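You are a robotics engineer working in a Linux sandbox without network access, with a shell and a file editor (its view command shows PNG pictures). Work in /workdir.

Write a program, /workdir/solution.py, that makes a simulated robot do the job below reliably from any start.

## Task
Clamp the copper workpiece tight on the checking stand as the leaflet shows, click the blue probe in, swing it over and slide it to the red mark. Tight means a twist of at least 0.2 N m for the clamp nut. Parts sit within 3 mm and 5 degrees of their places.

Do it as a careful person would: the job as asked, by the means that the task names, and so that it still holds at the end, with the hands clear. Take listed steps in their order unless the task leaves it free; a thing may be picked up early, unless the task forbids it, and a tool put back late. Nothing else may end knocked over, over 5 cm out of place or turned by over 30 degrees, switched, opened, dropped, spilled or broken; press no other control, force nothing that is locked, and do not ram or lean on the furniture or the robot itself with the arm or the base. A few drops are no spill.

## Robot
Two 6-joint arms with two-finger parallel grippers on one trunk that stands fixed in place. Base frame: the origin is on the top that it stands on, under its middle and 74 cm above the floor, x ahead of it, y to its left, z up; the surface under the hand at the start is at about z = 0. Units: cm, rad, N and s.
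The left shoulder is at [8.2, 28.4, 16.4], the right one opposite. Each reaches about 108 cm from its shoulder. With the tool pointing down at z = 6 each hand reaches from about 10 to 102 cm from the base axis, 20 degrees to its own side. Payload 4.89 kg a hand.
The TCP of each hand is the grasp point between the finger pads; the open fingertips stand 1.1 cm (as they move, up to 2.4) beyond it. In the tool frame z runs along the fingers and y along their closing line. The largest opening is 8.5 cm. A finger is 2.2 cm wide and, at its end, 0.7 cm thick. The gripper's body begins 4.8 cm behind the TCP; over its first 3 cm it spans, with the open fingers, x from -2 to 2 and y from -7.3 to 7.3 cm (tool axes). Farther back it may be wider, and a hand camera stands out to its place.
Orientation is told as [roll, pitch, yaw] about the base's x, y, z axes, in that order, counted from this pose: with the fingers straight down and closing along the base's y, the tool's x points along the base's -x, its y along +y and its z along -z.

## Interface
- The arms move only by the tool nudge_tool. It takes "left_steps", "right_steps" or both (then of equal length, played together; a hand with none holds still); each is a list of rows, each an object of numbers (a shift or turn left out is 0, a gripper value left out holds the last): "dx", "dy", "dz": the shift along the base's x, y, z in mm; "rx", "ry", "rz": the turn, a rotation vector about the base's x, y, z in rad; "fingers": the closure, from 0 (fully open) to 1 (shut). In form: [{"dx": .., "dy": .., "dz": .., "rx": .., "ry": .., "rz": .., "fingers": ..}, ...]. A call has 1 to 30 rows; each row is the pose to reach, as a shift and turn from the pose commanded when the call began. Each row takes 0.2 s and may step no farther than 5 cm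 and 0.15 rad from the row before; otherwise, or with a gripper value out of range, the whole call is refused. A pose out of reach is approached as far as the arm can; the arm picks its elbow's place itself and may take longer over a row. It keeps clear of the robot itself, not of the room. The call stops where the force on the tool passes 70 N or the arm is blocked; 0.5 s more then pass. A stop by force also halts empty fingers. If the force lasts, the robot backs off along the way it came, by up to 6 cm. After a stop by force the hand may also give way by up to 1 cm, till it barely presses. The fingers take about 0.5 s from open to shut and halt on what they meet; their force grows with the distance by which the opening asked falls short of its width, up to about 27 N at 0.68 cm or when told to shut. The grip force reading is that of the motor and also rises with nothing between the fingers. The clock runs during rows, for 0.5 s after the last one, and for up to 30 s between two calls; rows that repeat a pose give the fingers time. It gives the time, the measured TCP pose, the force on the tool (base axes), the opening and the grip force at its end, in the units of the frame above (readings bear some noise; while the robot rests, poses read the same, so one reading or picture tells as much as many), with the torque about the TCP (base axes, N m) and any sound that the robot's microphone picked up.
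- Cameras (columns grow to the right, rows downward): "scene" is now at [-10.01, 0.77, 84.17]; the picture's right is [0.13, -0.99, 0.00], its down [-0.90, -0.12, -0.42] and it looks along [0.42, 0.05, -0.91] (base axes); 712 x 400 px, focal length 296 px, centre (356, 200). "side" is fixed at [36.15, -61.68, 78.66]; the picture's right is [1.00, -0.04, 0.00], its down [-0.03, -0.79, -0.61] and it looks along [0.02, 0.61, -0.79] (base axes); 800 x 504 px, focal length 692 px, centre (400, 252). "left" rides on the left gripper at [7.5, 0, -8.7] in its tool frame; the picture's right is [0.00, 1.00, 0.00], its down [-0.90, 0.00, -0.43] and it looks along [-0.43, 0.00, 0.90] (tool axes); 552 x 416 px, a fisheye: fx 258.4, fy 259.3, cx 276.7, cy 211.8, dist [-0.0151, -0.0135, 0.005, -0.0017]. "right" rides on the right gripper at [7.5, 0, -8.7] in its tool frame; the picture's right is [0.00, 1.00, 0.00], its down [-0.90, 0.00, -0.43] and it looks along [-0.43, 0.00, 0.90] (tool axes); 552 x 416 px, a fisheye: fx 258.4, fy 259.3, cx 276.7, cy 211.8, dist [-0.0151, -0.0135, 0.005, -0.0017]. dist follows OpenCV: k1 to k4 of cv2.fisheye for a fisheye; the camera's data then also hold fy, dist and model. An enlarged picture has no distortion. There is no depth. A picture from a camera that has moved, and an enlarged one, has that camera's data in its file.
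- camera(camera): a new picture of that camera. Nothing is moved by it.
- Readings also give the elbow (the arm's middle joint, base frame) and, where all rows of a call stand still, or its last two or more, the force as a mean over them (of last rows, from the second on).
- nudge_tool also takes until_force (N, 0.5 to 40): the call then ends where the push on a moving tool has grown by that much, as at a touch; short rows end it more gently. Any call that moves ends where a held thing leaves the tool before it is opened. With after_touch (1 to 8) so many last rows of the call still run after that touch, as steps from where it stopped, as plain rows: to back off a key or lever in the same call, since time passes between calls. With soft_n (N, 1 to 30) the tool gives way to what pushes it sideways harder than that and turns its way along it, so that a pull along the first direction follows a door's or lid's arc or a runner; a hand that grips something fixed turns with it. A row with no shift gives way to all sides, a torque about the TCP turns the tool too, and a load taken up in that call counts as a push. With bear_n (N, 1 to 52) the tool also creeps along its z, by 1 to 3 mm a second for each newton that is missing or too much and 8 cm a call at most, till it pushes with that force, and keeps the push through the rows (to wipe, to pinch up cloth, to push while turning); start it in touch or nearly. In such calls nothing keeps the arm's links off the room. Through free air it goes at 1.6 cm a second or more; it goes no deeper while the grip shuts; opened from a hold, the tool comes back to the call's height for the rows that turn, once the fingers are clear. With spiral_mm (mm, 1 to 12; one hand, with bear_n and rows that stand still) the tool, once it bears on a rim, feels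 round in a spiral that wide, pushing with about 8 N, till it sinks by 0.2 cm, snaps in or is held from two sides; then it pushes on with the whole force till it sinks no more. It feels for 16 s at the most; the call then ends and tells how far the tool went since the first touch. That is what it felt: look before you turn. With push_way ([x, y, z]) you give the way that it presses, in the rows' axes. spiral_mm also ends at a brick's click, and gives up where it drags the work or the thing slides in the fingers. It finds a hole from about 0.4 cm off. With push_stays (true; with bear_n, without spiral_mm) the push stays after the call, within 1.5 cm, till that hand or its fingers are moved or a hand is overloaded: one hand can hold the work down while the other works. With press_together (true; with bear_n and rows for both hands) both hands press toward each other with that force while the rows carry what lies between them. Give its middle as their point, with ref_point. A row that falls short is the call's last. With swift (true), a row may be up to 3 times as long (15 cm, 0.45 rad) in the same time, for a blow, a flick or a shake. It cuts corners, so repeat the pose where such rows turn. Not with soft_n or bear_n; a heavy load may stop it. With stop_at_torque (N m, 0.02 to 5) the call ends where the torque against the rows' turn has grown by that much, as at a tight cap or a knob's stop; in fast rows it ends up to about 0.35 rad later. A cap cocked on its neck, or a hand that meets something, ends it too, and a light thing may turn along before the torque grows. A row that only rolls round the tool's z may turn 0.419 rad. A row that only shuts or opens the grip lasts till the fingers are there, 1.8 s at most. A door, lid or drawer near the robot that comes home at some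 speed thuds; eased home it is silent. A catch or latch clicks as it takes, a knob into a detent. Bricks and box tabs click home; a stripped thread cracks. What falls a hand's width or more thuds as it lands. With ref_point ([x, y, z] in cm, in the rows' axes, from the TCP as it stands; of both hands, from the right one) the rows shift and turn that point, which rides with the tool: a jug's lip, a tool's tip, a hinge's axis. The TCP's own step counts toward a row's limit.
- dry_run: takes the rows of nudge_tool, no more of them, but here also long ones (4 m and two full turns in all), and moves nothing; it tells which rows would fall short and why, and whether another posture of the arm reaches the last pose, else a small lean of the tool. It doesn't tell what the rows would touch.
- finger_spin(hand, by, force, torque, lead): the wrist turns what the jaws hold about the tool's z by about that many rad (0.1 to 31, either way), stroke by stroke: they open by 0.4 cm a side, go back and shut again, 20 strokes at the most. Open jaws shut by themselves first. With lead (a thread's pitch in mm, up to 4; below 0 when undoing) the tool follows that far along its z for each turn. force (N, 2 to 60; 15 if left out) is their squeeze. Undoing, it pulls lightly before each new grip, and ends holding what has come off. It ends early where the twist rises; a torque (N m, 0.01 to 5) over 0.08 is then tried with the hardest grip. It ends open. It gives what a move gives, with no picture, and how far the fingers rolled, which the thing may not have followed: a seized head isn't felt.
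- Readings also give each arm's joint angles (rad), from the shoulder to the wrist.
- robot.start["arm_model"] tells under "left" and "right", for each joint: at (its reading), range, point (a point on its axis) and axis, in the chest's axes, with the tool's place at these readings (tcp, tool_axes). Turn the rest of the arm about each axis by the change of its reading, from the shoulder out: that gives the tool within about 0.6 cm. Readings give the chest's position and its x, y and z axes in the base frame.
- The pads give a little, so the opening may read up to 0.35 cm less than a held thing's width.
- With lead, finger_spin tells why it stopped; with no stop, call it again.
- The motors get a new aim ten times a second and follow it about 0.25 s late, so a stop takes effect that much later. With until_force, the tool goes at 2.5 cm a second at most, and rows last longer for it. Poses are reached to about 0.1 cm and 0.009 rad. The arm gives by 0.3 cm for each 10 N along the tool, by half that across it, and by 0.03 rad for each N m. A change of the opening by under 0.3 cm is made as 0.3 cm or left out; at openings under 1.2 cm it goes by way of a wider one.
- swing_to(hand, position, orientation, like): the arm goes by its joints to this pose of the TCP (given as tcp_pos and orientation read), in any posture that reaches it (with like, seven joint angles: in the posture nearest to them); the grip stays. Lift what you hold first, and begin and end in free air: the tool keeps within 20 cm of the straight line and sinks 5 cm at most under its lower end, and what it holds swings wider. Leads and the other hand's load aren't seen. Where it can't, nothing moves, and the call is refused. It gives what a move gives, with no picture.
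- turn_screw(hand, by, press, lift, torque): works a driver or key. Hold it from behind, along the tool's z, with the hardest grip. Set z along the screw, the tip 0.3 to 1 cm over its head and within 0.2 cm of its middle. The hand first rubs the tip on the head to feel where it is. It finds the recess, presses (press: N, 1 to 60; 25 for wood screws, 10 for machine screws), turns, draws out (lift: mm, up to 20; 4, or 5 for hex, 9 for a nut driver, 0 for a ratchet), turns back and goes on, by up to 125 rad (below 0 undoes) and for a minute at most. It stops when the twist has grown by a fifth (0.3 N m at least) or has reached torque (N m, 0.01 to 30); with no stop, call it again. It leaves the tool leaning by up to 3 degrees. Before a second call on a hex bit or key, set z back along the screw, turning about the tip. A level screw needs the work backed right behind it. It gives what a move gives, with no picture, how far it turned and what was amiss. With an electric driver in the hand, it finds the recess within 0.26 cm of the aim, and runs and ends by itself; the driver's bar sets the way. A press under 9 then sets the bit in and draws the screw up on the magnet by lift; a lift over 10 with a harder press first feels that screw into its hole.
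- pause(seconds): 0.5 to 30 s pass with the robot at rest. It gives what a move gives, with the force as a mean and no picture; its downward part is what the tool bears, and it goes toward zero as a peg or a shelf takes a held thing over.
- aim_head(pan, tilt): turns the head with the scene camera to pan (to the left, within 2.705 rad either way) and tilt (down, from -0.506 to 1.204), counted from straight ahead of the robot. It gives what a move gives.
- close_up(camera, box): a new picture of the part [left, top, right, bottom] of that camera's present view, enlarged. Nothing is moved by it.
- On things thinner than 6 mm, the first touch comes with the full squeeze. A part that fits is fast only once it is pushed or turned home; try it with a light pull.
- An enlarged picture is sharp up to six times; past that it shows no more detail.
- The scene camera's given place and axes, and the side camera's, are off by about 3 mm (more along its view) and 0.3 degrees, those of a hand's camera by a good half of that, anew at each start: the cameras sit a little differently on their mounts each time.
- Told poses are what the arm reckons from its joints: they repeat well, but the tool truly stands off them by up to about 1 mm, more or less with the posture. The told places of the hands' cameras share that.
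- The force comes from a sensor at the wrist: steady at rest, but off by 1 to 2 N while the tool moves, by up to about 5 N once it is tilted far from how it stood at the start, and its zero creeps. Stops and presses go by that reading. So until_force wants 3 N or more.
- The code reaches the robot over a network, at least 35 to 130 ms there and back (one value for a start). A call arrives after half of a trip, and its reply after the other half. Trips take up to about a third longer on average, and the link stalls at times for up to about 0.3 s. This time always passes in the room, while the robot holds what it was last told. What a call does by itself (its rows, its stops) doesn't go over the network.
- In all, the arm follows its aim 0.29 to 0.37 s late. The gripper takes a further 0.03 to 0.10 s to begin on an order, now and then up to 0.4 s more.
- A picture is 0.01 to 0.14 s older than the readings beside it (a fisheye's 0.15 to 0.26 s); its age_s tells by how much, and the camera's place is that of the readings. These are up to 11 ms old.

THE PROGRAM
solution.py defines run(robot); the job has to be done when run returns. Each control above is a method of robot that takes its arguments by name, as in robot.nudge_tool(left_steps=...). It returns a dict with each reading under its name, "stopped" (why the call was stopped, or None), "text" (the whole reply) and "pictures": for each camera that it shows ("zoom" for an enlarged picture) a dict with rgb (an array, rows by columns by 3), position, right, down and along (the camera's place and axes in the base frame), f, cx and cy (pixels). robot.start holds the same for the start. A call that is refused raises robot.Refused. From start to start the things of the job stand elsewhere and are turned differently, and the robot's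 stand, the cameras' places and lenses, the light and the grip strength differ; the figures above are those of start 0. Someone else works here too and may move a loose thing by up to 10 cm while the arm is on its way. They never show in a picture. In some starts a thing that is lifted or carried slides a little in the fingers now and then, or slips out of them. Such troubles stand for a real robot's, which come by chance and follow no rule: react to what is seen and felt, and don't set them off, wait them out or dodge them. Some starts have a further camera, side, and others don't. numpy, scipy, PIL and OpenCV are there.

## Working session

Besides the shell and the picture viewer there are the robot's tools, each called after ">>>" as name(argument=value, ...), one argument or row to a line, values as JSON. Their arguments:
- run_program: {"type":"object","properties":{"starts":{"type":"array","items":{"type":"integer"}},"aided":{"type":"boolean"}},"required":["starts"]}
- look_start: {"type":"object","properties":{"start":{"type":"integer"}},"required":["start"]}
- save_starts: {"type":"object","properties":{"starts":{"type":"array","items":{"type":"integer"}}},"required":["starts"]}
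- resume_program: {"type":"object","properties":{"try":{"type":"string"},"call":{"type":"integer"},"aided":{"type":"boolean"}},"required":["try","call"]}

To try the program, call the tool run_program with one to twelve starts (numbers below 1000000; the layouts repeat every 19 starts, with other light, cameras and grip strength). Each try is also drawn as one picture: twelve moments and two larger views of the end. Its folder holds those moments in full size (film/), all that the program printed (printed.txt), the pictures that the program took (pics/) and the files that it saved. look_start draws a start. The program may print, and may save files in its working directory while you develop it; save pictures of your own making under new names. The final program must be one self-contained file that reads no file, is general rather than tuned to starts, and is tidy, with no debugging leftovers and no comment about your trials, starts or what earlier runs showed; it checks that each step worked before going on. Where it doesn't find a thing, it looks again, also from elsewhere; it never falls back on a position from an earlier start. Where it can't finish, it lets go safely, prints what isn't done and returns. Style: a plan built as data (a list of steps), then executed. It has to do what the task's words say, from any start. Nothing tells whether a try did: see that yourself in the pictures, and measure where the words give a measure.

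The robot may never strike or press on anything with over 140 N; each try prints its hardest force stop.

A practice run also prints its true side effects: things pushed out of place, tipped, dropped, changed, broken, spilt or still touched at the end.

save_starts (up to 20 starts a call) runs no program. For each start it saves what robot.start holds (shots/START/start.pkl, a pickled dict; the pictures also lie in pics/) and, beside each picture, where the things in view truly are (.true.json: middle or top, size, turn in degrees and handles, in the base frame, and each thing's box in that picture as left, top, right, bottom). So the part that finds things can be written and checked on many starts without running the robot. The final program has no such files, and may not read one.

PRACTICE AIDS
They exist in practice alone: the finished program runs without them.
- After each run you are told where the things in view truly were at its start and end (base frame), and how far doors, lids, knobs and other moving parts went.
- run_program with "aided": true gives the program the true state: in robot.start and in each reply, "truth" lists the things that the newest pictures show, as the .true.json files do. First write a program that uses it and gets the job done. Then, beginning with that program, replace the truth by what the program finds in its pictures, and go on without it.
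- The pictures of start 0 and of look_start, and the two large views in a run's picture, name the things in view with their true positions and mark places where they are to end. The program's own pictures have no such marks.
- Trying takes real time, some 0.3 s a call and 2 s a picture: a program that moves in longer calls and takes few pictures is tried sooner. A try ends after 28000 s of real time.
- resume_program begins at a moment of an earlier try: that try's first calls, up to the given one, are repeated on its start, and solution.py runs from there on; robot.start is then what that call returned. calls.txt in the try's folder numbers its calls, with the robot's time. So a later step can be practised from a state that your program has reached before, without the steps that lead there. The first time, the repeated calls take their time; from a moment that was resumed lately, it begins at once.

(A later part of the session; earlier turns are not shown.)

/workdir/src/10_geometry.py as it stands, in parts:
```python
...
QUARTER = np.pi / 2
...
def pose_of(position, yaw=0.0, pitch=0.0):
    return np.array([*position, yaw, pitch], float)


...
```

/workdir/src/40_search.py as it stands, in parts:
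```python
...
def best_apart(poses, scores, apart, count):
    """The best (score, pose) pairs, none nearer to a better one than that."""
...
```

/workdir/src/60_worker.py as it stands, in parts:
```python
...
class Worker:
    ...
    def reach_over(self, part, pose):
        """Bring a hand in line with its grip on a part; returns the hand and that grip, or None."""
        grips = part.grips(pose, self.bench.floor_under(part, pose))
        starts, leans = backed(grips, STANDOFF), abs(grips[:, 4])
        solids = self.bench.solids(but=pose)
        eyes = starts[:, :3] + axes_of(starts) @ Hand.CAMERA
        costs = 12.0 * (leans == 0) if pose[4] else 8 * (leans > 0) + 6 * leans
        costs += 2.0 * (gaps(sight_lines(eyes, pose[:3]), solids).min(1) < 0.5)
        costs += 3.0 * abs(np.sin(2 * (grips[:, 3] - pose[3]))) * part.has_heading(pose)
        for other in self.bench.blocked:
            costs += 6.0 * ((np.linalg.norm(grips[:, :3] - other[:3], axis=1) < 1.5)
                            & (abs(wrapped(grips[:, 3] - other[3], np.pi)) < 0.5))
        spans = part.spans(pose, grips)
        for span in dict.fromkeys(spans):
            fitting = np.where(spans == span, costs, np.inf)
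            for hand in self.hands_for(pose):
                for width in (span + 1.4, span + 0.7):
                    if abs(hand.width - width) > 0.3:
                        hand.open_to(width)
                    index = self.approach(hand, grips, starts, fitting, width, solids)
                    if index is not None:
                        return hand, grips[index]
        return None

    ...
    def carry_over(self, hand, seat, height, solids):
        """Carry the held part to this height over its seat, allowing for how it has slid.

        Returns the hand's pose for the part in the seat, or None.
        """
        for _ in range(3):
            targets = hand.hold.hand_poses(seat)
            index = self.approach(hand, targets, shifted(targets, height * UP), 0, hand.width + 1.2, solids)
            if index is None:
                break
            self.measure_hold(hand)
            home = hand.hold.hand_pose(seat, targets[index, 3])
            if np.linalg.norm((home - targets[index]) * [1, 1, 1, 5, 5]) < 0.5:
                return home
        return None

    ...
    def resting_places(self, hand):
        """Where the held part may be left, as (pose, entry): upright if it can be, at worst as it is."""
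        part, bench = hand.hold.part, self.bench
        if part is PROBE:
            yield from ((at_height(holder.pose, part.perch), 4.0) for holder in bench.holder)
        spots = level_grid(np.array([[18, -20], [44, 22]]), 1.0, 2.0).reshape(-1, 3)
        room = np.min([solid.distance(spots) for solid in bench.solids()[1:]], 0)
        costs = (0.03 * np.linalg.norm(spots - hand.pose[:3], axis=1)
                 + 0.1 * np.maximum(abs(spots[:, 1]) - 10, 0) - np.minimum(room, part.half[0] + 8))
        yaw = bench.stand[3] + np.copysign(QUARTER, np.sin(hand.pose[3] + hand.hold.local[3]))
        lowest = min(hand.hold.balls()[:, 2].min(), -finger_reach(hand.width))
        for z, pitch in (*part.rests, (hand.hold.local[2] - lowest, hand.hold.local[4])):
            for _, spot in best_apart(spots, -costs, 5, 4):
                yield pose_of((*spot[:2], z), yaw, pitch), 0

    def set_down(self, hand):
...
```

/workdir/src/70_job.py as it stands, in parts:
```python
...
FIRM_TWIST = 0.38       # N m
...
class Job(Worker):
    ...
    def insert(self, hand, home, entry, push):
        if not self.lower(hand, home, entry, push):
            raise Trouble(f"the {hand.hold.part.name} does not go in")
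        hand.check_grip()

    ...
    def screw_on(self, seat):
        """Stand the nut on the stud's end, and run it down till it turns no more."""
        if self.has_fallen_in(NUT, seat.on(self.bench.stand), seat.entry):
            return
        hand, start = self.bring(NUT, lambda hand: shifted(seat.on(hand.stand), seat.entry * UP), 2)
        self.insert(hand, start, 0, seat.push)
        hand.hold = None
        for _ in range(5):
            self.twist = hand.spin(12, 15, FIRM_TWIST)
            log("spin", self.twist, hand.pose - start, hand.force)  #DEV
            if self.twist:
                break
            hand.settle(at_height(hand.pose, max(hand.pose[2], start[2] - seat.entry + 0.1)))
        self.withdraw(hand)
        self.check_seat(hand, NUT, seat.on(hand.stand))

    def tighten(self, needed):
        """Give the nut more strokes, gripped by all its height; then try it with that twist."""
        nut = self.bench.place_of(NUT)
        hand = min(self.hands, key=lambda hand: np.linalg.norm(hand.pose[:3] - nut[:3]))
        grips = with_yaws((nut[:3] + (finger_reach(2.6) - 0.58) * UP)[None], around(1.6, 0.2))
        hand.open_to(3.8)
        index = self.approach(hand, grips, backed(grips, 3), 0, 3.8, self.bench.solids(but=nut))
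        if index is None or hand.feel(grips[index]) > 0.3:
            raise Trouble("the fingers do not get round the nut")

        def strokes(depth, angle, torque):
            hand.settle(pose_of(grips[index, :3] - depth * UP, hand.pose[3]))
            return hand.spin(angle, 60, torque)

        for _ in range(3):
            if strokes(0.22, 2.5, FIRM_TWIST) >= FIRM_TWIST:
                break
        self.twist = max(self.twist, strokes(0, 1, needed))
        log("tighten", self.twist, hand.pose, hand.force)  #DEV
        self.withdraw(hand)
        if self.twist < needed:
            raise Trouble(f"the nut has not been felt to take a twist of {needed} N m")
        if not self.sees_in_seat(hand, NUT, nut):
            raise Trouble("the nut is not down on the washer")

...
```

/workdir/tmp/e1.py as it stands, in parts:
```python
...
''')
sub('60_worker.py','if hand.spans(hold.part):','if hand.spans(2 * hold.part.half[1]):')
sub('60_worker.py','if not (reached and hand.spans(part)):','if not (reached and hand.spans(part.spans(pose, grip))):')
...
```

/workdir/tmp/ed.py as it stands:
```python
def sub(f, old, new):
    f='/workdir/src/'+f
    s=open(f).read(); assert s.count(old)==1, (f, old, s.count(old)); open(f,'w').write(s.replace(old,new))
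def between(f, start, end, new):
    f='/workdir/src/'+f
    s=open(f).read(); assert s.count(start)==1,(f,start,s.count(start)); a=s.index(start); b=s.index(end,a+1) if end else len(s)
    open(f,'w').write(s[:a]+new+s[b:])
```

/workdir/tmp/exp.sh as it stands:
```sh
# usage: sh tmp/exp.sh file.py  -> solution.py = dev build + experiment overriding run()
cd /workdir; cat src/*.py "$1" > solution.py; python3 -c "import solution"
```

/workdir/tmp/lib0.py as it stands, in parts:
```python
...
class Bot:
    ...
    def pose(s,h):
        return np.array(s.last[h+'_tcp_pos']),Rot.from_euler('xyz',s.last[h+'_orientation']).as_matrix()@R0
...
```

```bash
cd /workdir; grep -n "" runs/043_start62/log.txt | awk '/DROP workpiece/{f=1} f' | head -75 | cut -c1-210; echo; grep -A22 "DROP nut" runs/043_start61/log.txt | cut -c1-200 | tail -12;  grep  "spin\|tighten\|seated nut" runs/043_start61/log.txt | cut -c1-250
```

```text
47:[259 463] =========== DROP workpiece [23.83  2.21  8.89 -1.72 -0.01] 6 10
48:[263 468] Setback while trying to lay the workpiece on the pins: dropped for a test.
49:[271 479] seated workpiece 0.09 [-0.03 -0.1  -0.02 -0.02  0.  ]
50:[275 483] seated workpiece 0.09 [-0.07 -0.01 -0.02 -0.02  0.  ]
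51:[279 490] seated workpiece 0.13 [-0.02  0.02 -0.05  0.03  0.  ]
52:[293 501] survey workpiece [(0.6, [16.3, 2.1, 0.8, 4.6, 0.0]), (0.34, [15.9, -1.1, 0.8, 1.4, 0.0])] probe [(0.86, [21.9, -18.1, 6.6, 0.0, 0.0])] nut [(0.92, [47.0, 17.8, 0.8, 0.0, 0.0])] washer [(1.01, [39.4
53:[299 522] approach left [29.07  2.23 22.    0.    0.  ] room 13.13 cost 0.06 try 0
54:[301 523] look round [23.82  2.23  0.  ] [(0.94, [16.2, 2.0, 0.8, 1.4, 3.2]), (0.37, [15.8, -1.1, 0.8, 4.5, 3.2])]
55:[306 536] approach left [16.37  2.82  2.55 -1.73 -0.4 ] room 0.71 cost 0.81 try 0
56:[308 538] examine workpiece 0.83 [16.27  1.97  0.75  1.41  3.2 ] [ 0.03 -0.04  0.    0.    0.  ] [([16.3, 2.0, 0.8], -99.0, 176)]
57:[316 557] gripped [16.38  2.72  2.53 -1.73 -0.4 ] [-0.01 -0.06 -0.02 -0.    0.  ] 4.37 [-1.4 -0.2 -0.2] [30.8, 0.0]
58:[319 560] hold workpiece [ 0.01  0.   -1.94  3.14  2.8 ] sunk 0.85 [ 0.11 -0.07 -0.13  0.    0.  ] askew 0.84 [ 0.14 -0.07 -0.17  0.    0.01] False
59:[319 560] no approach left [18.    3.21 -0.81 -7.85  2.8 ] tries 0 room -3.88
60:[319 560] no approach left [18.   -2.79 -0.81 -7.85  2.8 ] tries 0 room -3.88
61:[319 560] no approach left [18.   -8.79 -0.81 -7.85  2.8 ] tries 0 room -3.88
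62:[319 560] no approach left [ 32.   -16.79  -0.81  -7.85   2.8 ] tries 0 room -3.88
63:[319 560] no approach left [18.    2.09  6.79 -7.85  1.23] tries 0 room -2.13
64:[319 560] no approach left [18.   -3.91  6.79 -7.85  1.23] tries 0 room -1.4
65:[319 560] no approach left [18.   -9.91  6.79 -7.85  1.23] tries 0 room -1.71
66:[319 560] no approach left [ 32.   -17.91   6.79  -7.85   1.23] tries 0 room -1.45
67:[322 565] approach left [18.    4.9   2.91 -1.57 -0.4 ] room 1.03 cost 0.33 try 0
68:[324 566] hold workpiece [ 0.12 -0.   -2.07  3.14  2.8 ] sunk 0.85 [ 0.05 -0.05  0.01  0.    0.  ] askew 0.85 [ 0.07 -0.05 -0.02  0.    0.  ] False
69:[330 576] touch [ 0.02 -0.04 -0.07 -0.   -0.  ] [1.1 0.1 0.8] True
70:[331 579] press [-0.    0.02 -0.06 -0.   -0.  ] [0.5 0.2 1.6] False
71:[331 579] set down [18.    4.01  0.69  1.57  3.2 ] [-1.1 -0.9 -3.9]
72:[336 584] approach left [18.    4.84  2.55 -1.57 -0.4 ] room 0.71 cost 0.69 try 0
73:[338 585] examine workpiece 0.6 [17.98  4.15  0.75  1.56  3.2 ] [-0.02  0.14  0.   -0.    0.  ] [([18.0, 4.2, 0.8], -90.0, 176)]
74:[346 605] gripped [17.96  4.94  2.61 -1.58 -0.4 ] [-0.02 -0.04  0.06 -0.01  0.  ] 4.37 [-1.  -0.4 -0.5] [30.9, 0.1]
75:[349 608] hold workpiece [ 0.    0.   -2.02  3.14  2.8 ] sunk 0.85 [ 0.05 -0.02 -0.09  0.    0.  ] askew 0.84 [ 0.08 -0.02 -0.13  0.    0.01] False
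76:[349 608] no approach left [18.    5.25 -0.88 -7.85  2.81] tries 0 room -3.86
77:[349 608] no approach left [18.   -0.75 -0.88 -7.85  2.81] tries 0 room -3.86
78:[349 608] no approach left [18.   -6.75 -0.88 -7.85  2.81] tries 0 room -3.86
79:[349 608] no approach left [ 32.   -16.75  -0.88  -7.85   2.81] tries 0 room -3.86
80:[349 608] no approach left [18.    4.02  6.75 -7.85  1.23] tries 0 room -2.77
81:[349 608] no approach left [18.   -1.98  6.75 -7.85  1.23] tries 0 room -1.22
82:[349 608] no approach left [18.   -7.98  6.75 -7.85  1.23] tries 0 room -1.49
83:[349 608] no approach left [ 32.   -17.98   6.75  -7.85   1.23] tries 0 room -1.52
84:[356 616] hold workpiece [ 0.05 -0.   -2.11  3.14  2.81] sunk 0.83 [ 0.02 -0.04  0.02  0.   -0.  ] askew 0.83 [ 0.04 -0.04 -0.01  0.    0.  ] False
85:[362 627] touch [-0.03 -0.02 -0.02 -0.   -0.  ] [ 0.1 -0.4  1. ] True
86:[363 630] press [-0.04 -0.01 -0.05 -0.   -0.  ] [0.  0.8 2.1] False
87:[363 630] set down [17.96  5.99  0.7   1.57  3.2 ] [-1.2 -0.2 -3.5]
88:[368 634] approach left [17.96  6.82  2.55 -1.57 -0.4 ] room 0.71 cost 0.71 try 0
89:[370 636] examine workpiece 0.62 [17.93  6.05  0.75  1.57  3.2 ] [-0.03  0.06  0.   -0.    0.  ] [([18.0, 6.1, 0.8], -90.0, 176)]
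90:[378 655] gripped [17.94  6.89  2.54 -1.57 -0.41] [ 0.01  0.01 -0.01  0.   -0.01] 4.37 [-1.6 -0.9  0.1] [31.0, 0.1]
91:[381 658] hold workpiece [ 0.06 -0.   -1.97  3.14  2.79] sunk 0.83 [ 0.09 -0.03 -0.11  0.    0.01] askew 0.82 [ 0.12 -0.03 -0.14  0.    0.01] False
92:[381 658] no approach left [18.    5.16 -0.81 -7.85  2.8 ] tries 0 room -3.88
93:[381 658] no approach left [18.   -0.84 -0.81 -7.85  2.8 ] tries 0 room -3.88
94:[381 658] no approach left [18.   -6.84 -0.81 -7.85  2.8 ] tries 0 room -3.88
95:[381 658] no approach left [ 32.   -16.84  -0.81  -7.85   2.8 ] tries 0 room -3.88
96:[381 658] no approach left [18.    4.09  6.84 -7.85  1.23] tries 0 room -2.68
97:[381 658] no approach left [18.   -1.91  6.84 -7.85  1.23] tries 0 room -1.23
98:[381 658] no approach left [18.   -7.91  6.84 -7.85  1.23] tries 0 room -1.5
99:[381 658] no approach left [ 32.   -17.91   6.84  -7.85   1.23] tries 0 room -1.36
100:[384 662] approach left [18.    6.95  2.91 -1.57 -0.4 ] room 1.03 cost 0.31 try 0
101:[386 664] hold workpiece [ 0.15 -0.   -2.08  3.14  2.8 ] sunk 0.86 [ 0.01 -0.04 -0.05  0.    0.  ] askew 0.85 [ 0.03 -0.04 -0.07  0.    0.  ] False
102:[392 674] touch [ 0.02 -0.02 -0.08  0.   -0.  ] [-0.8  0.2  1.9] True
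103:[393 676] press [ 0.02 -0.03 -0.08  0.   -0.  ] [-0.7 -0.1  1.7] False
104:[393 676] set down [18.02  5.96  0.68  1.57  3.2 ] [-1.4 -0.4 -3.9]
105:[398 682] approach left [18.02  6.79  2.55 -1.57 -0.4 ] room 0.71 cost 0.7 try 0
106:[400 683] examine workpiece 0.62 [17.98  6.14  0.75  1.57  3.2 ] [-0.04  0.18  0.   -0.    0.  ] [([18.0, 6.2, 0.8], -90.0, 176)]
107:[408 702] gripped [17.93  6.93  2.49 -1.57 -0.4 ] [-0.05 -0.04 -0.06  0.   -0.  ] 4.37 [-0.5 -1.1 -0.1] [31.1, 0.1]
108:[411 705] hold workpiece [ 0.05  0.   -1.91  3.14  2.8 ] sunk 0.81 [ 0.07 -0.02 -0.11  0.    0.01] askew 0.79 [ 0.1  -0.03 -0.15  0.    0.01] False
109:[411 705] no approach left [18.    5.22 -0.77 -7.85  2.81] tries 0 room -3.88
110:[411 705] no approach left [18.   -0.78 -0.77 -7.85  2.81] tries 0 room -3.88
111:[411 705] no approach left [18.   -6.78 -0.77 -7.85  2.81] tries 0 room -3.88
112:[411 705] no approach left [ 32.   -16.78  -0.77  -7.85   2.81] tries 0 room -3.88
113:[411 705] no approach left [18.    4.13  6.78 -7.85  1.23] tries 0 room -2.77
114:[411 705] no approach left [18.   -1.87  6.78 -7.85  1.23] tries 0 room -1.26
115:[411 705] no approach left [18.   -7.87  6.78 -7.85  1.23] tries 0 room -1.5
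116:[411 705] no approach left [ 32.   -17.87   6.78  -7.85   1.23] tries 0 room -1.48
117:[414 710] approach left [18.    6.89  2.87 -1.57 -0.39] room 0.99 cost 0.35 try 0
118:[416 711] hold workpiece [ 0.12 -0.   -2.02  3.14  2.81] sunk 0.85 [ 0.05 -0.01 -0.05  0.    0.  ] askew 0.84 [ 0.05 -0.01 -0.06  0.    0.  ] False
119:[422 722] touch [ 0.03  0.06 -0.09 -0.   -0.01] [ 0.8 -0.5  2.1] True
120:[423 724] press [ 0.03  0.05 -0.1  -0.   -0.01] [ 0.  -0.3  5. ] False
121:[424 725] set down [18.04  6.02  0.71  1.57  3.21] [-1.9 -0.9 -5.4]

[610 1113] approach right [33.06 -3.88  6.15  1.2   0.  ] room 0.93 cost 0.47 try 0
[616 1128] spin text ['fingers rolled: 2.496', 'strokes: 2']
[621 1149] spin text ['fingers rolled: 2.496', 'strokes: 2']
[626 1179] spin text ['fingers rolled: 2.496', 'strokes: 3']
[631 1199] spin text ['fingers rolled: 0.995', 'strokes: 2']
[631 1199] tighten 0.0 [33.01 -3.88  6.08 -0.96  0.  ] [-0.3  0.6  0. ]
[632 1200] Setback while trying to tighten the nut: the nut has not been felt to take a twist of 0.2 N m.
[640 1212] approach right [33.06 -3.88  6.15  1.2   0.  ] room 0.93 cost 0.47 try 0
[643 1224] spin text ['fingers rolled: 2.496', 'strokes: 2']
[648 1245] spin text ['fingers rolled: 2.496', 'strokes: 2']
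[653 1276] spin text ['fingers rolled: 2.496', 'strokes: 3']
[658 1295] spin text ['fingers rolled: 0.995', 'strokes: 2']
[578 1010] seated nut 0.93 [0.01 0.01 0.77 0.   0.  ]
[586 1030] spin text ['fingers rolled: 2.496', 'strokes: 2']
[591 1050] spin text ['fingers rolled: 2.496', 'strokes: 2']
[596 1080] spin text ['fingers rolled: 2.496', 'strokes: 3']
[601 1100] spin text ['fingers rolled: 0.995', 'strokes: 2']
[601 1100] tighten 0.0 [33.01 -3.9   6.1  -0.97 -0.01] [ 0.5  0.  -0.1]
[602 1102] Setback while trying to tighten the nut: the nut has not been felt to take a twist of 0.2 N m.
[616 1128] spin text ['fingers rolled: 2.496', 'strokes: 2']
[621 1149] spin text ['fingers rolled: 2.496', 'strokes: 2']
[626 1179] spin text ['fingers rolled: 2.496', 'strokes: 3']
[631 1199] spin text ['fingers rolled: 0.995', 'strokes: 2']
[631 1199] tighten 0.0 [33.01 -3.88  6.08 -0.96  0.  ] [-0.3  0.6  0. ]
[632 1200] Setback while trying to tighten the nut: the nut has not been felt to take a twist of 0.2 N m.
[643 1224] spin text ['fingers rolled: 2.496', 'strokes: 2']
[648 1245] spin text ['fingers rolled: 2.496', 'strokes: 2']
[653 1276] spin text ['fingers rolled: 2.496', 'strokes: 3']
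[658 1295] spin text ['fingers rolled: 0.995', 'strokes: 2']
[658 1295] tighten 0.0 [33.02 -3.86  6.19 -0.96 -0.  ] [ 0.3 -0.4  0.5]
[659 1297] Setback while trying to tighten the nut: the nut has not been felt to take a twist of 0.2 N m.
[673 1323] spin text ['fingers rolled: 2.496', 'strokes: 2']
[678 1349] spin text ['fingers rolled: 2.496', 'strokes: 2']
[682 1378] spin text ['fingers rolled: 2.496', 'strokes: 3']
[684 1395] spin text ['fingers rolled: 0.489', 'strokes: 2', 'stopped: the twist at the wrist rose to the torque asked for']
[684 1395] tighten 0.2 [33.02 -3.92  6.03 -1.28  0.01] [-0.1  0.4  0.2]
[687 1398] seated nut 0.9 [0.06 0.03 0.05 0.   0.  ]
[687 1398] Done: tighten the nut.
```

```bash
cd /workdir; grep -n "" runs/043_start59/log.txt | awk '/DROP workpiece/{f=1} f' | grep -v "no approach\|touch\|press\|seated" | head -48 | cut -c1-190
```

```text
67:[330 613] =========== DROP workpiece [26.21  3.74  8.75 -1.03 -0.01] 11 20
68:[334 618] Setback while trying to lay the workpiece on the pins: dropped for a test.
69:[351 632] survey workpiece [(0.66, [24.0, 3.6, 0.8, 2.1, 3.2]), (0.3, [25.6, 0.8, 0.8, -1.0, 3.2])] probe [(0.83, [27.1, -23.1, 6.6, 0.0, 0.0])] nut [(0.92, [48.1, 20.4, 0.8, 0.0, 0.0])] 
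70:[357 654] approach left [31.47  3.73 22.    0.    0.  ] room 16.54 cost 0.05 try 0
71:[359 655] look round [26.22  3.73  0.  ] [(0.75, [23.9, 3.6, 0.8, 2.1, 3.2]), (0.3, [25.6, 0.8, 0.8, -1.0, 3.2])]
72:[363 667] approach left [23.52  4.29  2.55 -1.07 -0.4 ] room 0.71 cost 0.79 try 0
73:[365 668] examine workpiece 0.62 [23.97  3.57  0.75  2.07  3.2 ] [0.05 0.   0.   0.   0.  ] [([23.9, 3.7, 0.8], -61.0, 176)]
74:[373 688] gripped [23.55  4.28  2.5  -1.07 -0.4 ] [-0.02 -0.01 -0.05  0.   -0.  ] 4.36 [ 0.5 -0.5  0.5] [31.7, 0.0]
75:[376 691] hold workpiece [ 0.08  0.   -1.93  3.14  2.8 ] sunk 0.81 [ 0.11 -0.   -0.17  0.    0.  ] askew 0.79 [ 0.16 -0.01 -0.25  0.    0.01] False
84:[382 697] approach left [18.   -1.01  2.92 -1.57 -0.4 ] room 1.04 cost 0.36 try 0
85:[384 698] hold workpiece [ 0.19 -0.   -2.11  3.14  2.8 ] sunk 0.88 [-0.03  0.02  0.01  0.   -0.  ] askew 0.87 [-0.03  0.02  0.01  0.   -0.  ] False
88:[391 711] set down [17.98 -2.02  0.67  1.57  3.2 ] [-0.5  1.5 -3.2]
89:[396 716] approach left [17.98 -1.19  2.55 -1.57 -0.4 ] room 0.71 cost 0.67 try 0
90:[398 717] examine workpiece 0.74 [17.99 -1.89  0.75  1.57  3.2 ] [ 0.01  0.13  0.   -0.    0.  ] [([18.0, -1.8, 0.8], -90.0, 176)]
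91:[405 735] gripped [17.99 -1.12  2.52 -1.57 -0.4 ] [-0.   -0.05 -0.03  0.   -0.  ] 4.36 [-0.9  2.2 -0.8] [32.2, 0.0]
92:[408 738] hold workpiece [ 0.02  0.   -1.93  3.14  2.8 ] sunk 0.86 [ 0.08 -0.   -0.08  0.    0.  ] askew 0.84 [ 0.09 -0.   -0.1   0.    0.  ] False
101:[414 743] approach left [18.   -1.12  2.87 -1.57 -0.4 ] room 0.98 cost 0.32 try 0
102:[416 744] hold workpiece [ 0.1  -0.   -2.01  3.14  2.8 ] sunk 0.87 [ 0.   -0.01 -0.03  0.    0.  ] askew 0.87 [ 0.01 -0.01 -0.03  0.    0.  ] False
105:[420 754] set down [17.99 -2.03  0.7   1.57  3.2 ] [-0.3  1.8 -2.9]
106:[425 758] approach left [17.99 -1.2   2.55 -1.57 -0.4 ] room 0.71 cost 0.67 try 0
107:[427 760] examine workpiece 0.58 [18.01 -1.9   0.75  1.57  3.2 ] [ 0.01  0.13  0.   -0.    0.  ] [([18.0, -1.8, 0.8], -90.0, 176)]
108:[435 780] gripped [17.99 -1.06  2.54 -1.57 -0.4 ] [-0.01  0.01 -0.01 -0.   -0.  ] 4.36 [ 0.   1.  -0.1] [31.8, 0.0]
109:[438 782] hold workpiece [ 0.07  0.   -1.97  3.14  2.8 ] sunk 0.82 [ 0.12  0.01 -0.11  0.    0.  ] askew 0.8 [ 0.17  0.02 -0.17  0.    0.01] False
118:[444 787] approach left [18.   -1.02  2.9  -1.57 -0.4 ] room 1.01 cost 0.29 try 0
119:[446 788] hold workpiece [ 0.19  0.   -2.08  3.14  2.8 ] sunk 0.84 [-0.02  0.   -0.    0.    0.  ] askew 0.85 [-0.02  0.   -0.01  0.    0.  ] False
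122:[453 801] set down [18.02 -2.    0.67  1.57  3.2 ] [-0.4  2.3 -2.8]
123:[458 806] approach left [18.02 -1.17  2.55 -1.57 -0.4 ] room 0.71 cost 0.67 try 0
124:[460 807] examine workpiece 0.58 [18.04 -1.9   0.75  1.58  3.2 ] [0.02 0.1  0.   0.   0.  ] [([18.0, -1.8, 0.8], -90.0, 176)]
125:[468 827] gripped [18.03 -1.13  2.53 -1.56 -0.4 ] [-0.01 -0.06 -0.02  0.    0.  ] 4.4 [-1.1  2.   1.1] [31.9, 0.0]
126:[471 830] hold workpiece [ 0.02  0.   -1.94  3.14  2.8 ] sunk 0.83 [ 0.07  0.01 -0.08  0.    0.  ] askew 0.81 [ 0.09  0.01 -0.1   0.    0.  ] False
135:[477 834] approach left [18.   -1.14  2.87 -1.57 -0.4 ] room 1.0 cost 0.31 try 0
136:[479 836] hold workpiece [ 0.09  0.   -2.01  3.14  2.8 ] sunk 0.86 [-0.01  0.02 -0.05  0.    0.  ] askew 0.85 [-0.01  0.02 -0.06  0.    0.  ] False
139:[487 849] set down [17.99 -1.99  0.71  1.58  3.2 ] [-0.2  1.3 -4.9]
140:[492 854] approach left [17.98 -1.16  2.55 -1.56 -0.4 ] room 0.71 cost 0.67 try 0
141:[494 855] examine workpiece 0.58 [17.99 -1.9   0.75  1.58  3.2 ] [ 0.    0.09  0.   -0.    0.  ] [([18.0, -1.8, 0.8], -90.0, 176)]
142:[502 875] gripped [17.98 -1.08  2.58 -1.57 -0.4 ] [-0.01 -0.01  0.03 -0.   -0.  ] 4.36 [-0.1  1.4  0.5] [31.8, 0.1]
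143:[505 878] hold workpiece [ 0.04  0.   -2.    3.14  2.8 ] sunk 0.84 [ 0.07  0.   -0.11  0.    0.  ] askew 0.81 [ 0.09  0.   -0.14  0.    0.01] False
152:[511 882] approach left [18.   -1.08  2.96 -1.57 -0.4 ] room 1.07 cost 0.23 try 0
153:[513 883] hold workpiece [ 0.11  0.   -2.12  3.14  2.8 ] sunk 0.87 [ 0.05  0.02 -0.01  0.    0.  ] askew 0.86 [ 0.06  0.02 -0.03  0.    0.  ] False
156:[521 896] set down [17.99 -2.02  1.11  1.57  3.2 ] [ 0.3  1.3 -5. ]
157:[526 901] approach left [17.99 -1.19  2.55 -1.57 -0.4 ] room 0.71 cost 0.67 try 0
158:[528 902] examine workpiece 0.75 [18.03 -1.85  0.75  1.57  3.2 ] [ 0.04  0.17  0.   -0.    0.  ] [([18.0, -1.7, 0.8], -90.0, 176)]
159:[536 922] gripped [18.05 -1.    2.57 -1.58 -0.4 ] [ 0.02  0.02  0.02 -0.01  0.  ] 4.36 [-0.2  0.5  0.5] [31.4, 0.0]
160:[537 924] STOP nudge_tool stopped in row 6 (left hand): the held thing left the tool; the commanded pose is now the measured one
161:[539 925] Setback while trying to lay the workpiece on the pins: the workpiece has slipped in the fingers.
162:[557 940] survey workpiece [(0.6, [18.7, -0.7, 0.8, 1.5, 3.2]), (0.29, [18.5, -3.7, 0.8, 1.5, 0.0])] probe [(0.81, [27.1, -23.1, 6.6, 0.0, 0.0])] nut [(0.92, [48.1, 20.4, 0.8, 0.0, 0.0])
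163:[563 963] approach left [23.26  0.01 22.    0.    0.  ] room 11.51 cost 0.08 try 0
164:[565 964] look round [18.01  0.01  0.  ] [(0.73, [18.7, -0.6, 0.8, 1.5, 3.2]), (0.29, [18.5, -3.7, 0.8, 1.5, 0.0])]
```

```bash
cd /workdir; cat > tmp/e.py <<'E'
import sys; sys.path.insert(0,'tmp')
from ed import *
sub('60_worker.py','''costs = 12.0 * (leans == 0) if pose[4] else''','''costs = 24 * np.maximum(0.5 - leans, 0) if pose[4] else''')
sub('60_worker.py','''            for _, spot in best_apart(spots, -costs, 5, 4):
                yield pose_of((*spot[:2], z), yaw, pitch), 0
''','''            for turn in [0] if part.outline.turned else [0, QUARTER, -QUARTER]:
                for _, spot in best_apart(spots, -costs, 5, 4):
                    yield pose_of((*spot[:2], z), yaw + turn, pitch), 0
''')
sub('70_job.py','''        for _ in range(3):
            if strokes(0.22, 2.5, FIRM_TWIST) >= FIRM_TWIST:
                break
''','''        for _ in range(5):
            self.twist = self.twist or strokes(0, 12, FIRM_TWIST)
        for _ in range(3):
            if strokes(0.22, 2.5, FIRM_TWIST) >= FIRM_TWIST:
                break
''')
sub('70_job.py','''"""Give the nut more strokes, gripped by all its height; then try it with that twist."""''','''"""Turn the nut on till it resists, then give it hard strokes, and try it with that twist."""''')
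E
python3 tmp/e.py; sh tmp/exp.sh tmp/x_slip.py; python3 -c "import solution"
```

```text
(no output)
```

>>> run_program(
  starts=[59,62,64,65],
  aided=true,
)

```text
start 59: the program crashed; ended at 817 s after 565 calls; force stops 0; side effects: none; picture: runs/044_start59/film.png
truly, at the start (base frame, cm): locating pin middle [20.2, -3.2, 1.5], turned 68.0 degrees; locating pin middle [29.3, -16.7, 1.5], turned 95.0 degrees; copper test workpiece middle [18.5, 14.2, 0.8], turned -24.0 degrees; clamp washer middle [44.5, 10.5, 2.1], turned -90.0 degrees; clamp nut middle [48.1, 20.5, 0.8], turned -152.0 degrees; gauging probe middle [27.0, -23.0, 6.6], turned -90.0 degrees; probe leaflet middle [57.9, -11.9, 13.3], turned -88.0 degrees; swing arm middle [42.3, -15.3, 8.0], turned to 80.0 degrees (shut 0.0, open 80.0); probe slide middle [40.9, -16.8, 7.9], slid to 0.0 (shut 0.0, open 4.2); notebook middle [60.0, 35.0, 0.7], turned -84.0 degrees
truly, at the end (base frame, cm): locating pin middle [33.0, -0.7, 2.1], turned 139.0 degrees; locating pin middle [33.0, -10.3, 2.1], turned 112.0 degrees; copper test workpiece middle [18.0, -2.1, 5.7], turned -85.0 degrees; clamp washer middle [44.5, 10.5, 2.1], turned -90.0 degrees; clamp nut middle [48.1, 20.5, 0.8], turned -152.0 degrees; gauging probe middle [27.0, -23.0, 6.6], turned -90.0 degrees; swing arm middle [42.3, -15.3, 8.0], turned to 80.0 degrees (shut 0.0, open 80.0); probe slide middle [40.9, -16.8, 7.9], slid to 0.0 (shut 0.0, open 4.2); probe leaflet middle [57.9, -11.9, 13.3], turned -88.0 degrees; clogged element middle [41.0, -57.0, 2.8], turned -90.0 degrees; notebook middle [60.0, 35.0, 0.7], turned -84.0 degrees; new element middle [31.0, -57.0, 2.8], turned -90.0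 degrees; scrap tray middle [36.0, -45.8, 1.5], turned -90.0 degrees; filter leaflet middle [61.9, -72.0, 13.3], turned -90.0 degrees
truly, parts that move: swing arm turns from 0 (shut) to 80 (open) degrees: 80 at the start, 80 to 80 on the way, 80 at the end; probe slide slides from 0 (shut) to 42 (open) mm: 0 at the start, 0 to 0 on the way, 0 at the end
Setback while trying to put in the first pin: dropped for a test.
Setback while trying to put in the second pin: dropped for a test.
Setback while trying to lay the workpiece on the pins: dropped for a test.
Setback while trying to lay the workpiece on the pins: the fingers did not get round the workpiece.
Setback while trying to lay the workpiece on the pins: the workpiece is nowhere to be seen.
Setback while trying to lay the workpiece on the pins: the fingers did not get round the workpiece.
Setback while trying to lay the workpiece on the pins: the fingers did not get round the workpiece.
Traceback (most recent call last):
  File "solution.py", line 1867, in run
    _run(robot)
    ~~~~^^^^^^^
  File "solution.py", line 1795, in run
    if not attempt(job, *step):
           ~~~~~~~^^^^^^^^^^^^
  File "solution.py", line 1782, in attempt
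    action(job, *arguments)
    ~~~~~~^^^^^^^^^^^^^^^^^
  File "solution.py", line 1561, in fit_part
    hand, home = self.bring(seat.part, lambda hand: seat.on(hand.stand), seat.entry + 2)
                 ~~~~~~~~~~^^^^^^^^^^^^^^^^^^^^^^^^^^^^^^^^^^^^^^^^^^^^^^^^^^^^^^^^^^^^^
  File "solution.py", line 1507, in bring
    hand = self.pick_up(part)
  File "solution.py", line 1326, in pick_up
    hand, grip, pose = self.line_up(part)
                       ~~~~~~~~~~~~^^^^^^
  File "solution.py", line 1309, in line_up
    score, pose = self.locate(part)
                  ~~~~~~~~~~~^^^^^^
  File "solution.py", line 1257, in locate
    self.look_round(part, spot)
    ~~~~~~~~~~~~~~~^^^^^^^^^^^^
  File "solution.py", line 1871, in look_round
    if _left.count(None) > 30: raise SystemError("too long a search")
                               ^^^^^^^^^^^^^^^^^^^^^^^^^^^^^^^^^^^^^^
SystemError: too long a search

start 62: the program ran to its end; ended at 1023 s after 621 calls; force stops 0; side effects: none; picture: runs/044_start62/film.png
truly, at the start (base frame, cm): locating pin middle [36.0, 34.3, 1.5], turned 78.0 degrees; locating pin middle [27.8, 26.8, 1.5], turned -104.0 degrees; copper test workpiece middle [17.7, 6.1, 0.8], turned -111.0 degrees; clamp washer middle [39.5, 15.5, 2.1], turned -90.0 degrees; clamp nut middle [47.2, 17.9, 0.8], turned 7.0 degrees; gauging probe middle [22.0, -18.0, 6.6], turned -90.0 degrees; probe leaflet middle [52.8, -12.8, 13.3], turned -96.0 degrees; swing arm middle [37.3, -10.3, 8.0], turned to 80.0 degrees (shut 0.0, open 80.0); probe slide middle [35.9, -11.8, 7.9], slid to 0.0 (shut 0.0, open 4.2); notebook middle [55.0, 40.0, 0.7], turned -84.0 degrees
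truly, at the end (base frame, cm): locating pin middle [28.0, -5.3, 2.1], turned -59.0 degrees; locating pin middle [28.0, 4.3, 2.1], turned -172.0 degrees; copper test workpiece middle [18.3, 3.8, 5.7], turned -88.0 degrees; clamp washer middle [39.5, 15.5, 2.1], turned -90.0 degrees; clamp nut middle [47.2, 17.9, 0.8], turned 7.0 degrees; gauging probe middle [22.0, -18.0, 6.6], turned -90.0 degrees; probe leaflet middle [52.8, -12.8, 13.3], turned -96.0 degrees; probe slide middle [35.9, -11.8, 7.9], slid to 0.0 (shut 0.0, open 4.2); swing arm middle [37.3, -10.3, 8.0], turned to 80.0 degrees (shut 0.0, open 80.0)
truly, parts that move: swing arm turns from 0 (shut) to 80 (open) degrees: 80 at the start, 80 to 80 on the way, 80 at the end; probe slide slides from 0 (shut) to 42 (open) mm: 0 at the start, 0 to 0 on the way, 0 at the end
Setback while trying to put in the first pin: dropped for a test.
Setback while trying to put in the first pin: dropped for a test.
Setback while trying to lay the workpiece on the pins: dropped for a test.
Setback while trying to lay the workpiece on the pins: the fingers did not get round the workpiece.
Setback while trying to lay the workpiece on the pins: the fingers did not get round the workpiece.
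Setback while trying to lay the workpiece on the pins: the fingers did not get round the workpiece.
Setback while trying to lay the workpiece on the pins: the fingers did not get round the workpiece.
Setback while trying to lay the workpiece on the pins: the fingers did not get round the workpiece.
Setback while trying to lay the workpiece on the pins: the fingers did not get round the workpiece.
Setback while trying to lay the workpiece on the pins: the fingers did not get round the workpiece.
Not done: lay the workpiece on the pins; put the washer on the stud; screw the nut on; tighten the nut; put the probe in its socket; see that the probe has clic

start 64: the program crashed; ended at 1402 s after 792 calls; force stops 0; side effects: none; picture: runs/044_start64/film.png
truly, at the start (base frame, cm): locating pin middle [25.8, 21.8, 1.5], turned -112.0 degrees; locating pin middle [44.2, 16.4, 1.5], turned 36.0 degrees; copper test workpiece middle [19.9, -13.2, 0.8], turned -49.0 degrees; clamp washer middle [44.5, 10.5, 2.1], turned -90.0 degrees; clamp nut middle [10.0, -1.2, 0.8], turned 76.0 degrees; gauging probe middle [27.0, -23.0, 6.6], turned -90.0 degrees; swing arm middle [42.3, -15.3, 8.0], turned to 80.0 degrees (shut 0.0, open 80.0); probe slide middle [40.9, -16.8, 7.9], slid to 0.0 (shut 0.0, open 4.2); probe leaflet middle [58.2, 1.3, 13.3], turned -91.0 degrees; notebook middle [60.0, 35.0, 0.7], turned -84.0 degrees; scrap tray middle [36.0, -45.8, 1.5], turned -90.0 degrees; clogged element middle [41.0, -57.0, 2.8], turned -90.0 degrees
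truly, at the end (base frame, cm): locating pin middle [33.0, -10.3, 2.1], turned -101.0 degrees; locating pin middle [33.0, -0.7, 2.1], turned 146.0 degrees; copper test workpiece middle [33.0, -5.5, 2.8], turned -90.0 degrees; clamp washer middle [32.9, -3.9, 3.4], turned -88.0 degrees; clamp nut middle [33.0, -3.9, 4.3], turned 29.0 degrees; gauging probe middle [4.7, 1.4, 1.2], turned 166.0 degrees; clogged element middle [41.0, -57.0, 2.8], turned -90.0 degrees; scrap tray middle [36.0, -45.8, 1.5], turned -90.0 degrees; new element middle [31.0, -57.0, 2.8], turned -90.0 degrees; filter leaflet middle [61.9, -72.0, 13.3], turned -90.0 degrees; swing arm middle [42.3, -15.3, 8.0], turned to 80.0 degrees (shut 0.0, open 80.0); probe slide middle [40.9, -16.8, 7.9], slid to -0.0 (shut 0.0, open 4.2)
truly, parts that move: swing arm turns from 0 (shut) to 80 (open) degrees: 80 at the start, 80 to 80 on the way, 80 at the end; probe slide slides from 0 (shut) to 42 (open) mm: 0 at the start, 0 to 0 on the way, -0 at the end
Setback while trying to put in the first pin: dropped for a test.
Setback while trying to put in the first pin: dropped for a test.
Setback while trying to lay the workpiece on the pins: dropped for a test.
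Setback while trying to put the washer on the stud: dropped for a test.
Setback while trying to screw the nut on: dropped for a test.
Setback while trying to put the probe in its socket: dropped for a test.
Setback while trying to put the probe in its socket: the probe is nowhere to be seen.
Traceback (most recent call last):
  File "solution.py", line 1867, in run
    _run(robot)
    ~~~~^^^^^^^
  File "solution.py", line 1795, in run
    if not attempt(job, *step):
           ~~~~~~~^^^^^^^^^^^^
  File "solution.py", line 1782, in attempt
    action(job, *arguments)
    ~~~~~~^^^^^^^^^^^^^^^^^
  File "solution.py", line 1625, in click_in
    hand, home = self.bring(PROBE, lambda _: seat.on(bench.slide_frame()), seat.entry + 3)
                 ~~~~~~~~~~^^^^^^^^^^^^^^^^^^^^^^^^^^^^^^^^^^^^^^^^^^^^^^^^^^^^^^^^^^^^^^^
  File "solution.py", line 1507, in bring
    hand = self.pick_up(part)
  File "solution.py", line 1326, in pick_up
    hand, grip, pose = self.line_up(part)
                       ~~~~~~~~~~~~^^^^^^
  File "solution.py", line 1309, in line_up
    score, pose = self.locate(part)
                  ~~~~~~~~~~~^^^^^^
  File "solution.py", line 1257, in locate
    self.look_round(part, spot)
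    ~~~~~~~~~~~~~~~^^^^^^^^^^^^
  File "solution.py", line 1871, in look_round
    if _left.count(None) > 30: raise SystemError("too long a search")
                               ^^^^^^^^^^^^^^^^^^^^^^^^^^^^^^^^^^^^^^
SystemError: too long a search

start 65: the program crashed; ended at 920 s after 612 calls; force stops 0; side effects: none; picture: runs/044_start65/film.png
truly, at the start (base frame, cm): locating pin middle [56.7, 18.7, 1.5], turned -136.0 degrees; locating pin middle [37.2, -22.4, 1.5], turned -1.0 degrees; copper test workpiece middle [15.7, 2.0, 0.8], turned -165.0 degrees; clamp washer middle [44.5, 5.5, 2.1], turned -90.0 degrees; clamp nut middle [26.2, -4.7, 0.8], turned 55.0 degrees; gauging probe middle [27.0, -28.0, 6.6], turned -90.0 degrees; swing arm middle [42.3, -20.3, 8.0], turned to 80.0 degrees (shut 0.0, open 80.0); probe leaflet middle [60.7, -8.4, 13.3], turned -93.0 degrees; probe slide middle [40.9, -21.8, 7.9], slid to 0.0 (shut 0.0, open 4.2); notebook middle [60.0, 30.0, 0.7], turned -84.0 degrees
truly, at the end (base frame, cm): locating pin middle [33.0, -5.7, 2.1], turned -106.0 degrees; locating pin middle [33.0, -15.3, 2.1], turned 54.0 degrees; copper test workpiece middle [33.1, -10.5, 2.8], turned -90.0 degrees; clamp washer middle [36.3, -5.6, 2.8], turned -151.0 degrees; clamp nut middle [26.2, -4.7, 0.8], turned 55.0 degrees; gauging probe middle [27.0, -28.0, 6.6], turned -90.0 degrees; clogged element middle [41.0, -62.0, 2.8], turned -90.0 degrees; scrap tray middle [36.0, -50.8, 1.5], turned -90.0 degrees; new element middle [31.0, -62.0, 2.8], turned -90.0 degrees; swing arm middle [42.3, -20.3, 8.0], turned to 80.0 degrees (shut 0.0, open 80.0); probe slide middle [40.9, -21.8, 7.9], slid to 0.0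 (shut 0.0, open 4.2); filter leaflet middle [61.9, -77.0, 13.3], turned -90.0 degrees
truly, parts that move: swing arm turns from 0 (shut) to 80 (open) degrees: 80 at the start, 80 to 80 on the way, 80 at the end; probe slide slides from 0 (shut) to 42 (open) mm: 0 at the start, 0 to 0 on the way, 0 at the end
Setback while trying to put in the first pin: dropped for a test.
Setback while trying to put in the second pin: dropped for a test.
Setback while trying to lay the workpiece on the pins: dropped for a test.
Setback while trying to put the washer on the stud: dropped for a test.
Setback while trying to put the washer on the stud: the washer is nowhere to be seen.
Traceback (most recent call last):
  File "solution.py", line 1867, in run
    _run(robot)
    ~~~~^^^^^^^
  File "solution.py", line 1795, in run
    if not attempt(job, *step):
           ~~~~~~~^^^^^^^^^^^^
  File "solution.py", line 1782, in attempt
    action(job, *arguments)
    ~~~~~~^^^^^^^^^^^^^^^^^
  File "solution.py", line 1561, in fit_part
    hand, home = self.bring(seat.part, lambda hand: seat.on(hand.stand), seat.entry + 2)
                 ~~~~~~~~~~^^^^^^^^^^^^^^^^^^^^^^^^^^^^^^^^^^^^^^^^^^^^^^^^^^^^^^^^^^^^^
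  File "solution.py", line 1507, in bring
    hand = self.pick_up(part)
  File "solution.py", line 1326, in pick_up
    hand, grip, pose = self.line_up(part)
                       ~~~~~~~~~~~~^^^^^^
  File "solution.py", line 1309, in line_up
    score, pose = self.locate(part)
                  ~~~~~~~~~~~^^^^^^
  File "solution.py", line 1257, in locate
    self.look_round(part, spot)
    ~~~~~~~~~~~~~~~^^^^^^^^^^^^
  File "solution.py", line 1871, in look_round
    if _left.count(None) > 30: raise SystemError("too long a search")
                               ^^^^^^^^^^^^^^^^^^^^^^^^^^^^^^^^^^^^^^
SystemError: too long a search
```

```bash
cd /workdir; for s in 62 59; do grep -n "" runs/044_start$s/log.txt | awk '/DROP workpiece/{f=1} f' | grep -v "no approach\|touch\|press\|seated\|survey" | head -26 | tail -19| cut -c1-190; echo; done; grep -A12 "DROP washer" runs/044_start65/log.txt | cut -c1-200;  grep -A12 "DROP probe" runs/044_start64/log.txt | cut -c1-200
```

```text
58:[312 528] hold workpiece [-0.11  0.   -2.05  3.14  2.65] sunk 0.71 [ 0.08 -0.01 -0.12  0.    0.  ] askew 0.72 [ 0.16 -0.02 -0.22  0.    0.01] False
75:[316 539] approach left [19.94  4.    6.98  0.    1.09] room 4.09 cost 0.13 try 0
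76:[318 540] hold workpiece [-0.03 -0.   -2.17  3.14  2.66] sunk 0.77 [ 0.03  0.03 -0.16  0.    0.  ] askew 0.75 [ 0.05  0.03 -0.2   0.    0.01] False
79:[326 554] set down [18.02  3.97  5.62  3.15  1.58] [-1.9 -0.3 -7.3]
80:[331 560] approach left [18.02  3.97  6.7   0.    0.  ] room 4.99 cost 12.09 try 0
81:[333 561] examine workpiece 0.61 [18.13  3.96  5.7   3.16  1.57] [ 0.11 -0.01  0.    0.02  0.  ] [([18.2, 3.9, 5.7], -82.0, 90)]
82:[341 579] gripped [18.15  3.93  6.99  0.02 -0.  ] [ 0.02 -0.03  0.29  0.   -0.  ] 5.52 [-0.4 -0.5  0.3] [25.3, 0.1]
83:[343 582] Setback while trying to lay the workpiece on the pins: the fingers did not get round the workpiece.
85:[366 617] approach left [23.38  3.96 22.    0.    0.  ] room 11.7 cost 0.07 try 0
86:[368 618] look round [18.13  3.96  0.  ] [(0.4, [18.2, 3.9, 5.7, 3.2, 1.6]), (0.34, [19.8, 4.1, 5.7, 0.1, 1.6])]
87:[372 623] approach left [18.21  3.89  6.7   0.05  0.  ] room 5.02 cost 12.1 try 0
88:[374 624] examine workpiece 0.59 [18.15  3.94  5.7   3.14  1.57] [-0.06  0.05  0.   -0.05  0.  ] [([18.2, 3.9, 5.7], -82.0, 90)]
89:[382 642] gripped [18.21  3.92  6.94 -0.01  0.  ] [ 0.06 -0.02  0.24 -0.    0.  ] 5.61 [-0.8  1.1  3.3] [26.0, 0.0]
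90:[384 645] Setback while trying to lay the workpiece on the pins: the fingers did not get round the workpiece.
92:[407 678] approach left [23.4   3.94 22.    0.    0.  ] room 11.72 cost 0.07 try 0
93:[409 679] look round [18.15  3.94  0.  ] [(0.41, [18.6, 3.8, 5.7, -0.0, 1.6])]
94:[413 686] approach left [20.42  3.81  6.61 -0.02  1.  ] room 2.57 cost 0.03 try 0
95:[415 687] examine workpiece 0.67 [18.12  3.92  5.7   3.16  1.57] [-0.48  0.08  0.    3.18  0.  ] [([18.2, 3.9, 5.7], -84.0, 90)]
96:[418 696] approach left [18.12  3.92  6.7   0.02  0.  ] room 5.01 cost 12.09 try 0

36:[226 370] hold workpiece [-0.05 -0.   -2.06  3.14  2.65] sunk 0.74 [ 0.06  0.03 -0.09  0.    0.  ] askew 0.74 [ 0.1   0.03 -0.15  0.    0.01] False
53:[234 380] approach left [19.9  -1.99  7.01  0.    1.08] room 4.36 cost 0.14 try 0
54:[236 381] hold workpiece [ 0.    0.   -2.15  3.14  2.65] sunk 0.24 [ 0.82 -0.07 -0.64  0.   -0.02] askew 0.59 [-0.22 -0.07  0.03  0.    0.01] True
57:[244 395] set down [17.98 -2.01  5.68  3.14  1.57] [-0.1  0.9 -6. ]
58:[249 401] approach left [17.98 -2.01  6.7  -0.    0.  ] room 4.91 cost 12.1 try 0
59:[251 402] examine workpiece 0.6 [18.04 -2.1   5.7   3.12  1.57] [ 0.07 -0.08  0.   -0.02  0.  ] [([18.0, -2.1, 5.7], -79.0, 90)]
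60:[259 419] gripped [18.05 -2.05  6.99 -0.02 -0.  ] [ 0.01  0.05  0.29  0.   -0.  ] 5.56 [-0.1  0.2  1.4] [24.9, 25.3]
61:[261 422] Setback while trying to lay the workpiece on the pins: the fingers did not get round the workpiece.
63:[284 455] approach left [23.29 -2.1  22.    0.    0.  ] room 11.54 cost 0.08 try 0
64:[286 456] look round [18.04 -2.1   0.  ] []
65:[294 463] look round [18.04 -2.1   0.  ] []
66:[298 469] approach left [39.29 -2.1  22.    0.    0.  ] room 11.69 cost 0.05 try 0
67:[300 470] look round [34.04 -2.1   0.  ] []
68:[307 482] approach right [ 23.29 -18.1   22.     0.     0.  ] room 8.76 cost 0.02 try 0
69:[309 483] look round [ 18.04 -18.1    0.  ] []
70:[315 494] approach left [23.29 13.9  22.    0.    0.  ] room 15.52 cost 0.04 try 0
71:[317 495] look round [18.04 13.9   0.  ] []
72:[323 504] approach right [ 39.29 -18.1   22.     0.     0.  ] room 9.95 cost 0.01 try 0
73:[325 506] look round [ 34.04 -18.1    0.  ] []

[342 568] =========== DROP washer [35.62 -5.63  8.64 -1.09 -0.01] 16 22
[346 572] Setback while trying to put the washer on the stud: dropped for a test.
[358 589] seated washer 0.16 [0.06 0.04 0.41 0.   0.  ]
[362 594] seated washer 0.15 [0.01 0.06 0.49 0.   0.  ]
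[366 600] seated washer 0.17 [ 0.04 -0.01  0.33  0.    0.  ]
[380 610] survey probe [(0.8, [27.0, -28.0, 6.6, 0.0, 0.0])] nut [(0.96, [26.3, -4.8, 0.8, 0.0, 0.0])] washer []
[386 627] approach right [40.88 -5.63 22.    0.    0.  ] room 11.81 cost 0.03 try 0
[388 628] look round [35.63 -5.63  0.  ] [(0.71, [36.6, -5.5, 2.2, 0.0, 0.0])]
[392 635] approach right [36.58 -5.53  4.48  0.4   0.  ] room 0.48 cost 2.22 try 0
[394 636] examine washer 0.41 [36.76 -5.39  2.2   0.    0.  ] [0.18 0.13 0.   0.   0.  ] [([36.3, -5.6, 2.8], -151.0, 30)]
[398 641] approach right [46.15 -8.   22.    0.4   0.  ] room 11.79 cost 0.0 try 0
[400 642] look round [ 41.32 -10.04   0.  ] []
[404 648] approach right [ 46.15 -24.    22.     0.4    0.  ] room 11.38 cost 0.01 try 0
[532 1140] =========== DROP probe [ 37.4  -17.61  23.07  -0.     0.  ] 9 12
[533 1141] HEARD nudge_tool ['heard: thud']
[536 1144] Setback while trying to put the probe in its socket: dropped for a test.
[543 1150] seated probe 0.32 [-0.08 -0.19  0.56  0.    0.  ]
[547 1155] seated probe 0.14 [ 0.04 -0.06 -0.21  0.    0.  ]
[551 1161] seated probe 0.23 [ 0.01 -0.04 -0.05  0.    0.  ]
[565 1170] survey probe []
[571 1179] approach right [ 42.67 -17.65  22.     0.     0.  ] room 10.0 cost 0.01 try 0
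[573 1180] look round [ 37.42 -17.65   0.  ] []
[581 1186] look round [ 37.42 -17.65   0.  ] []
[585 1190] approach right [ 26.67 -17.65  22.     0.     0.  ] room 15.78 cost 0.02 try 0
[587 1191] look round [ 21.42 -17.65   0.  ] []
[591 1195] approach right [ 42.67 -33.65  22.     0.     0.  ] room 11.24 cost 0.0 try 0
```

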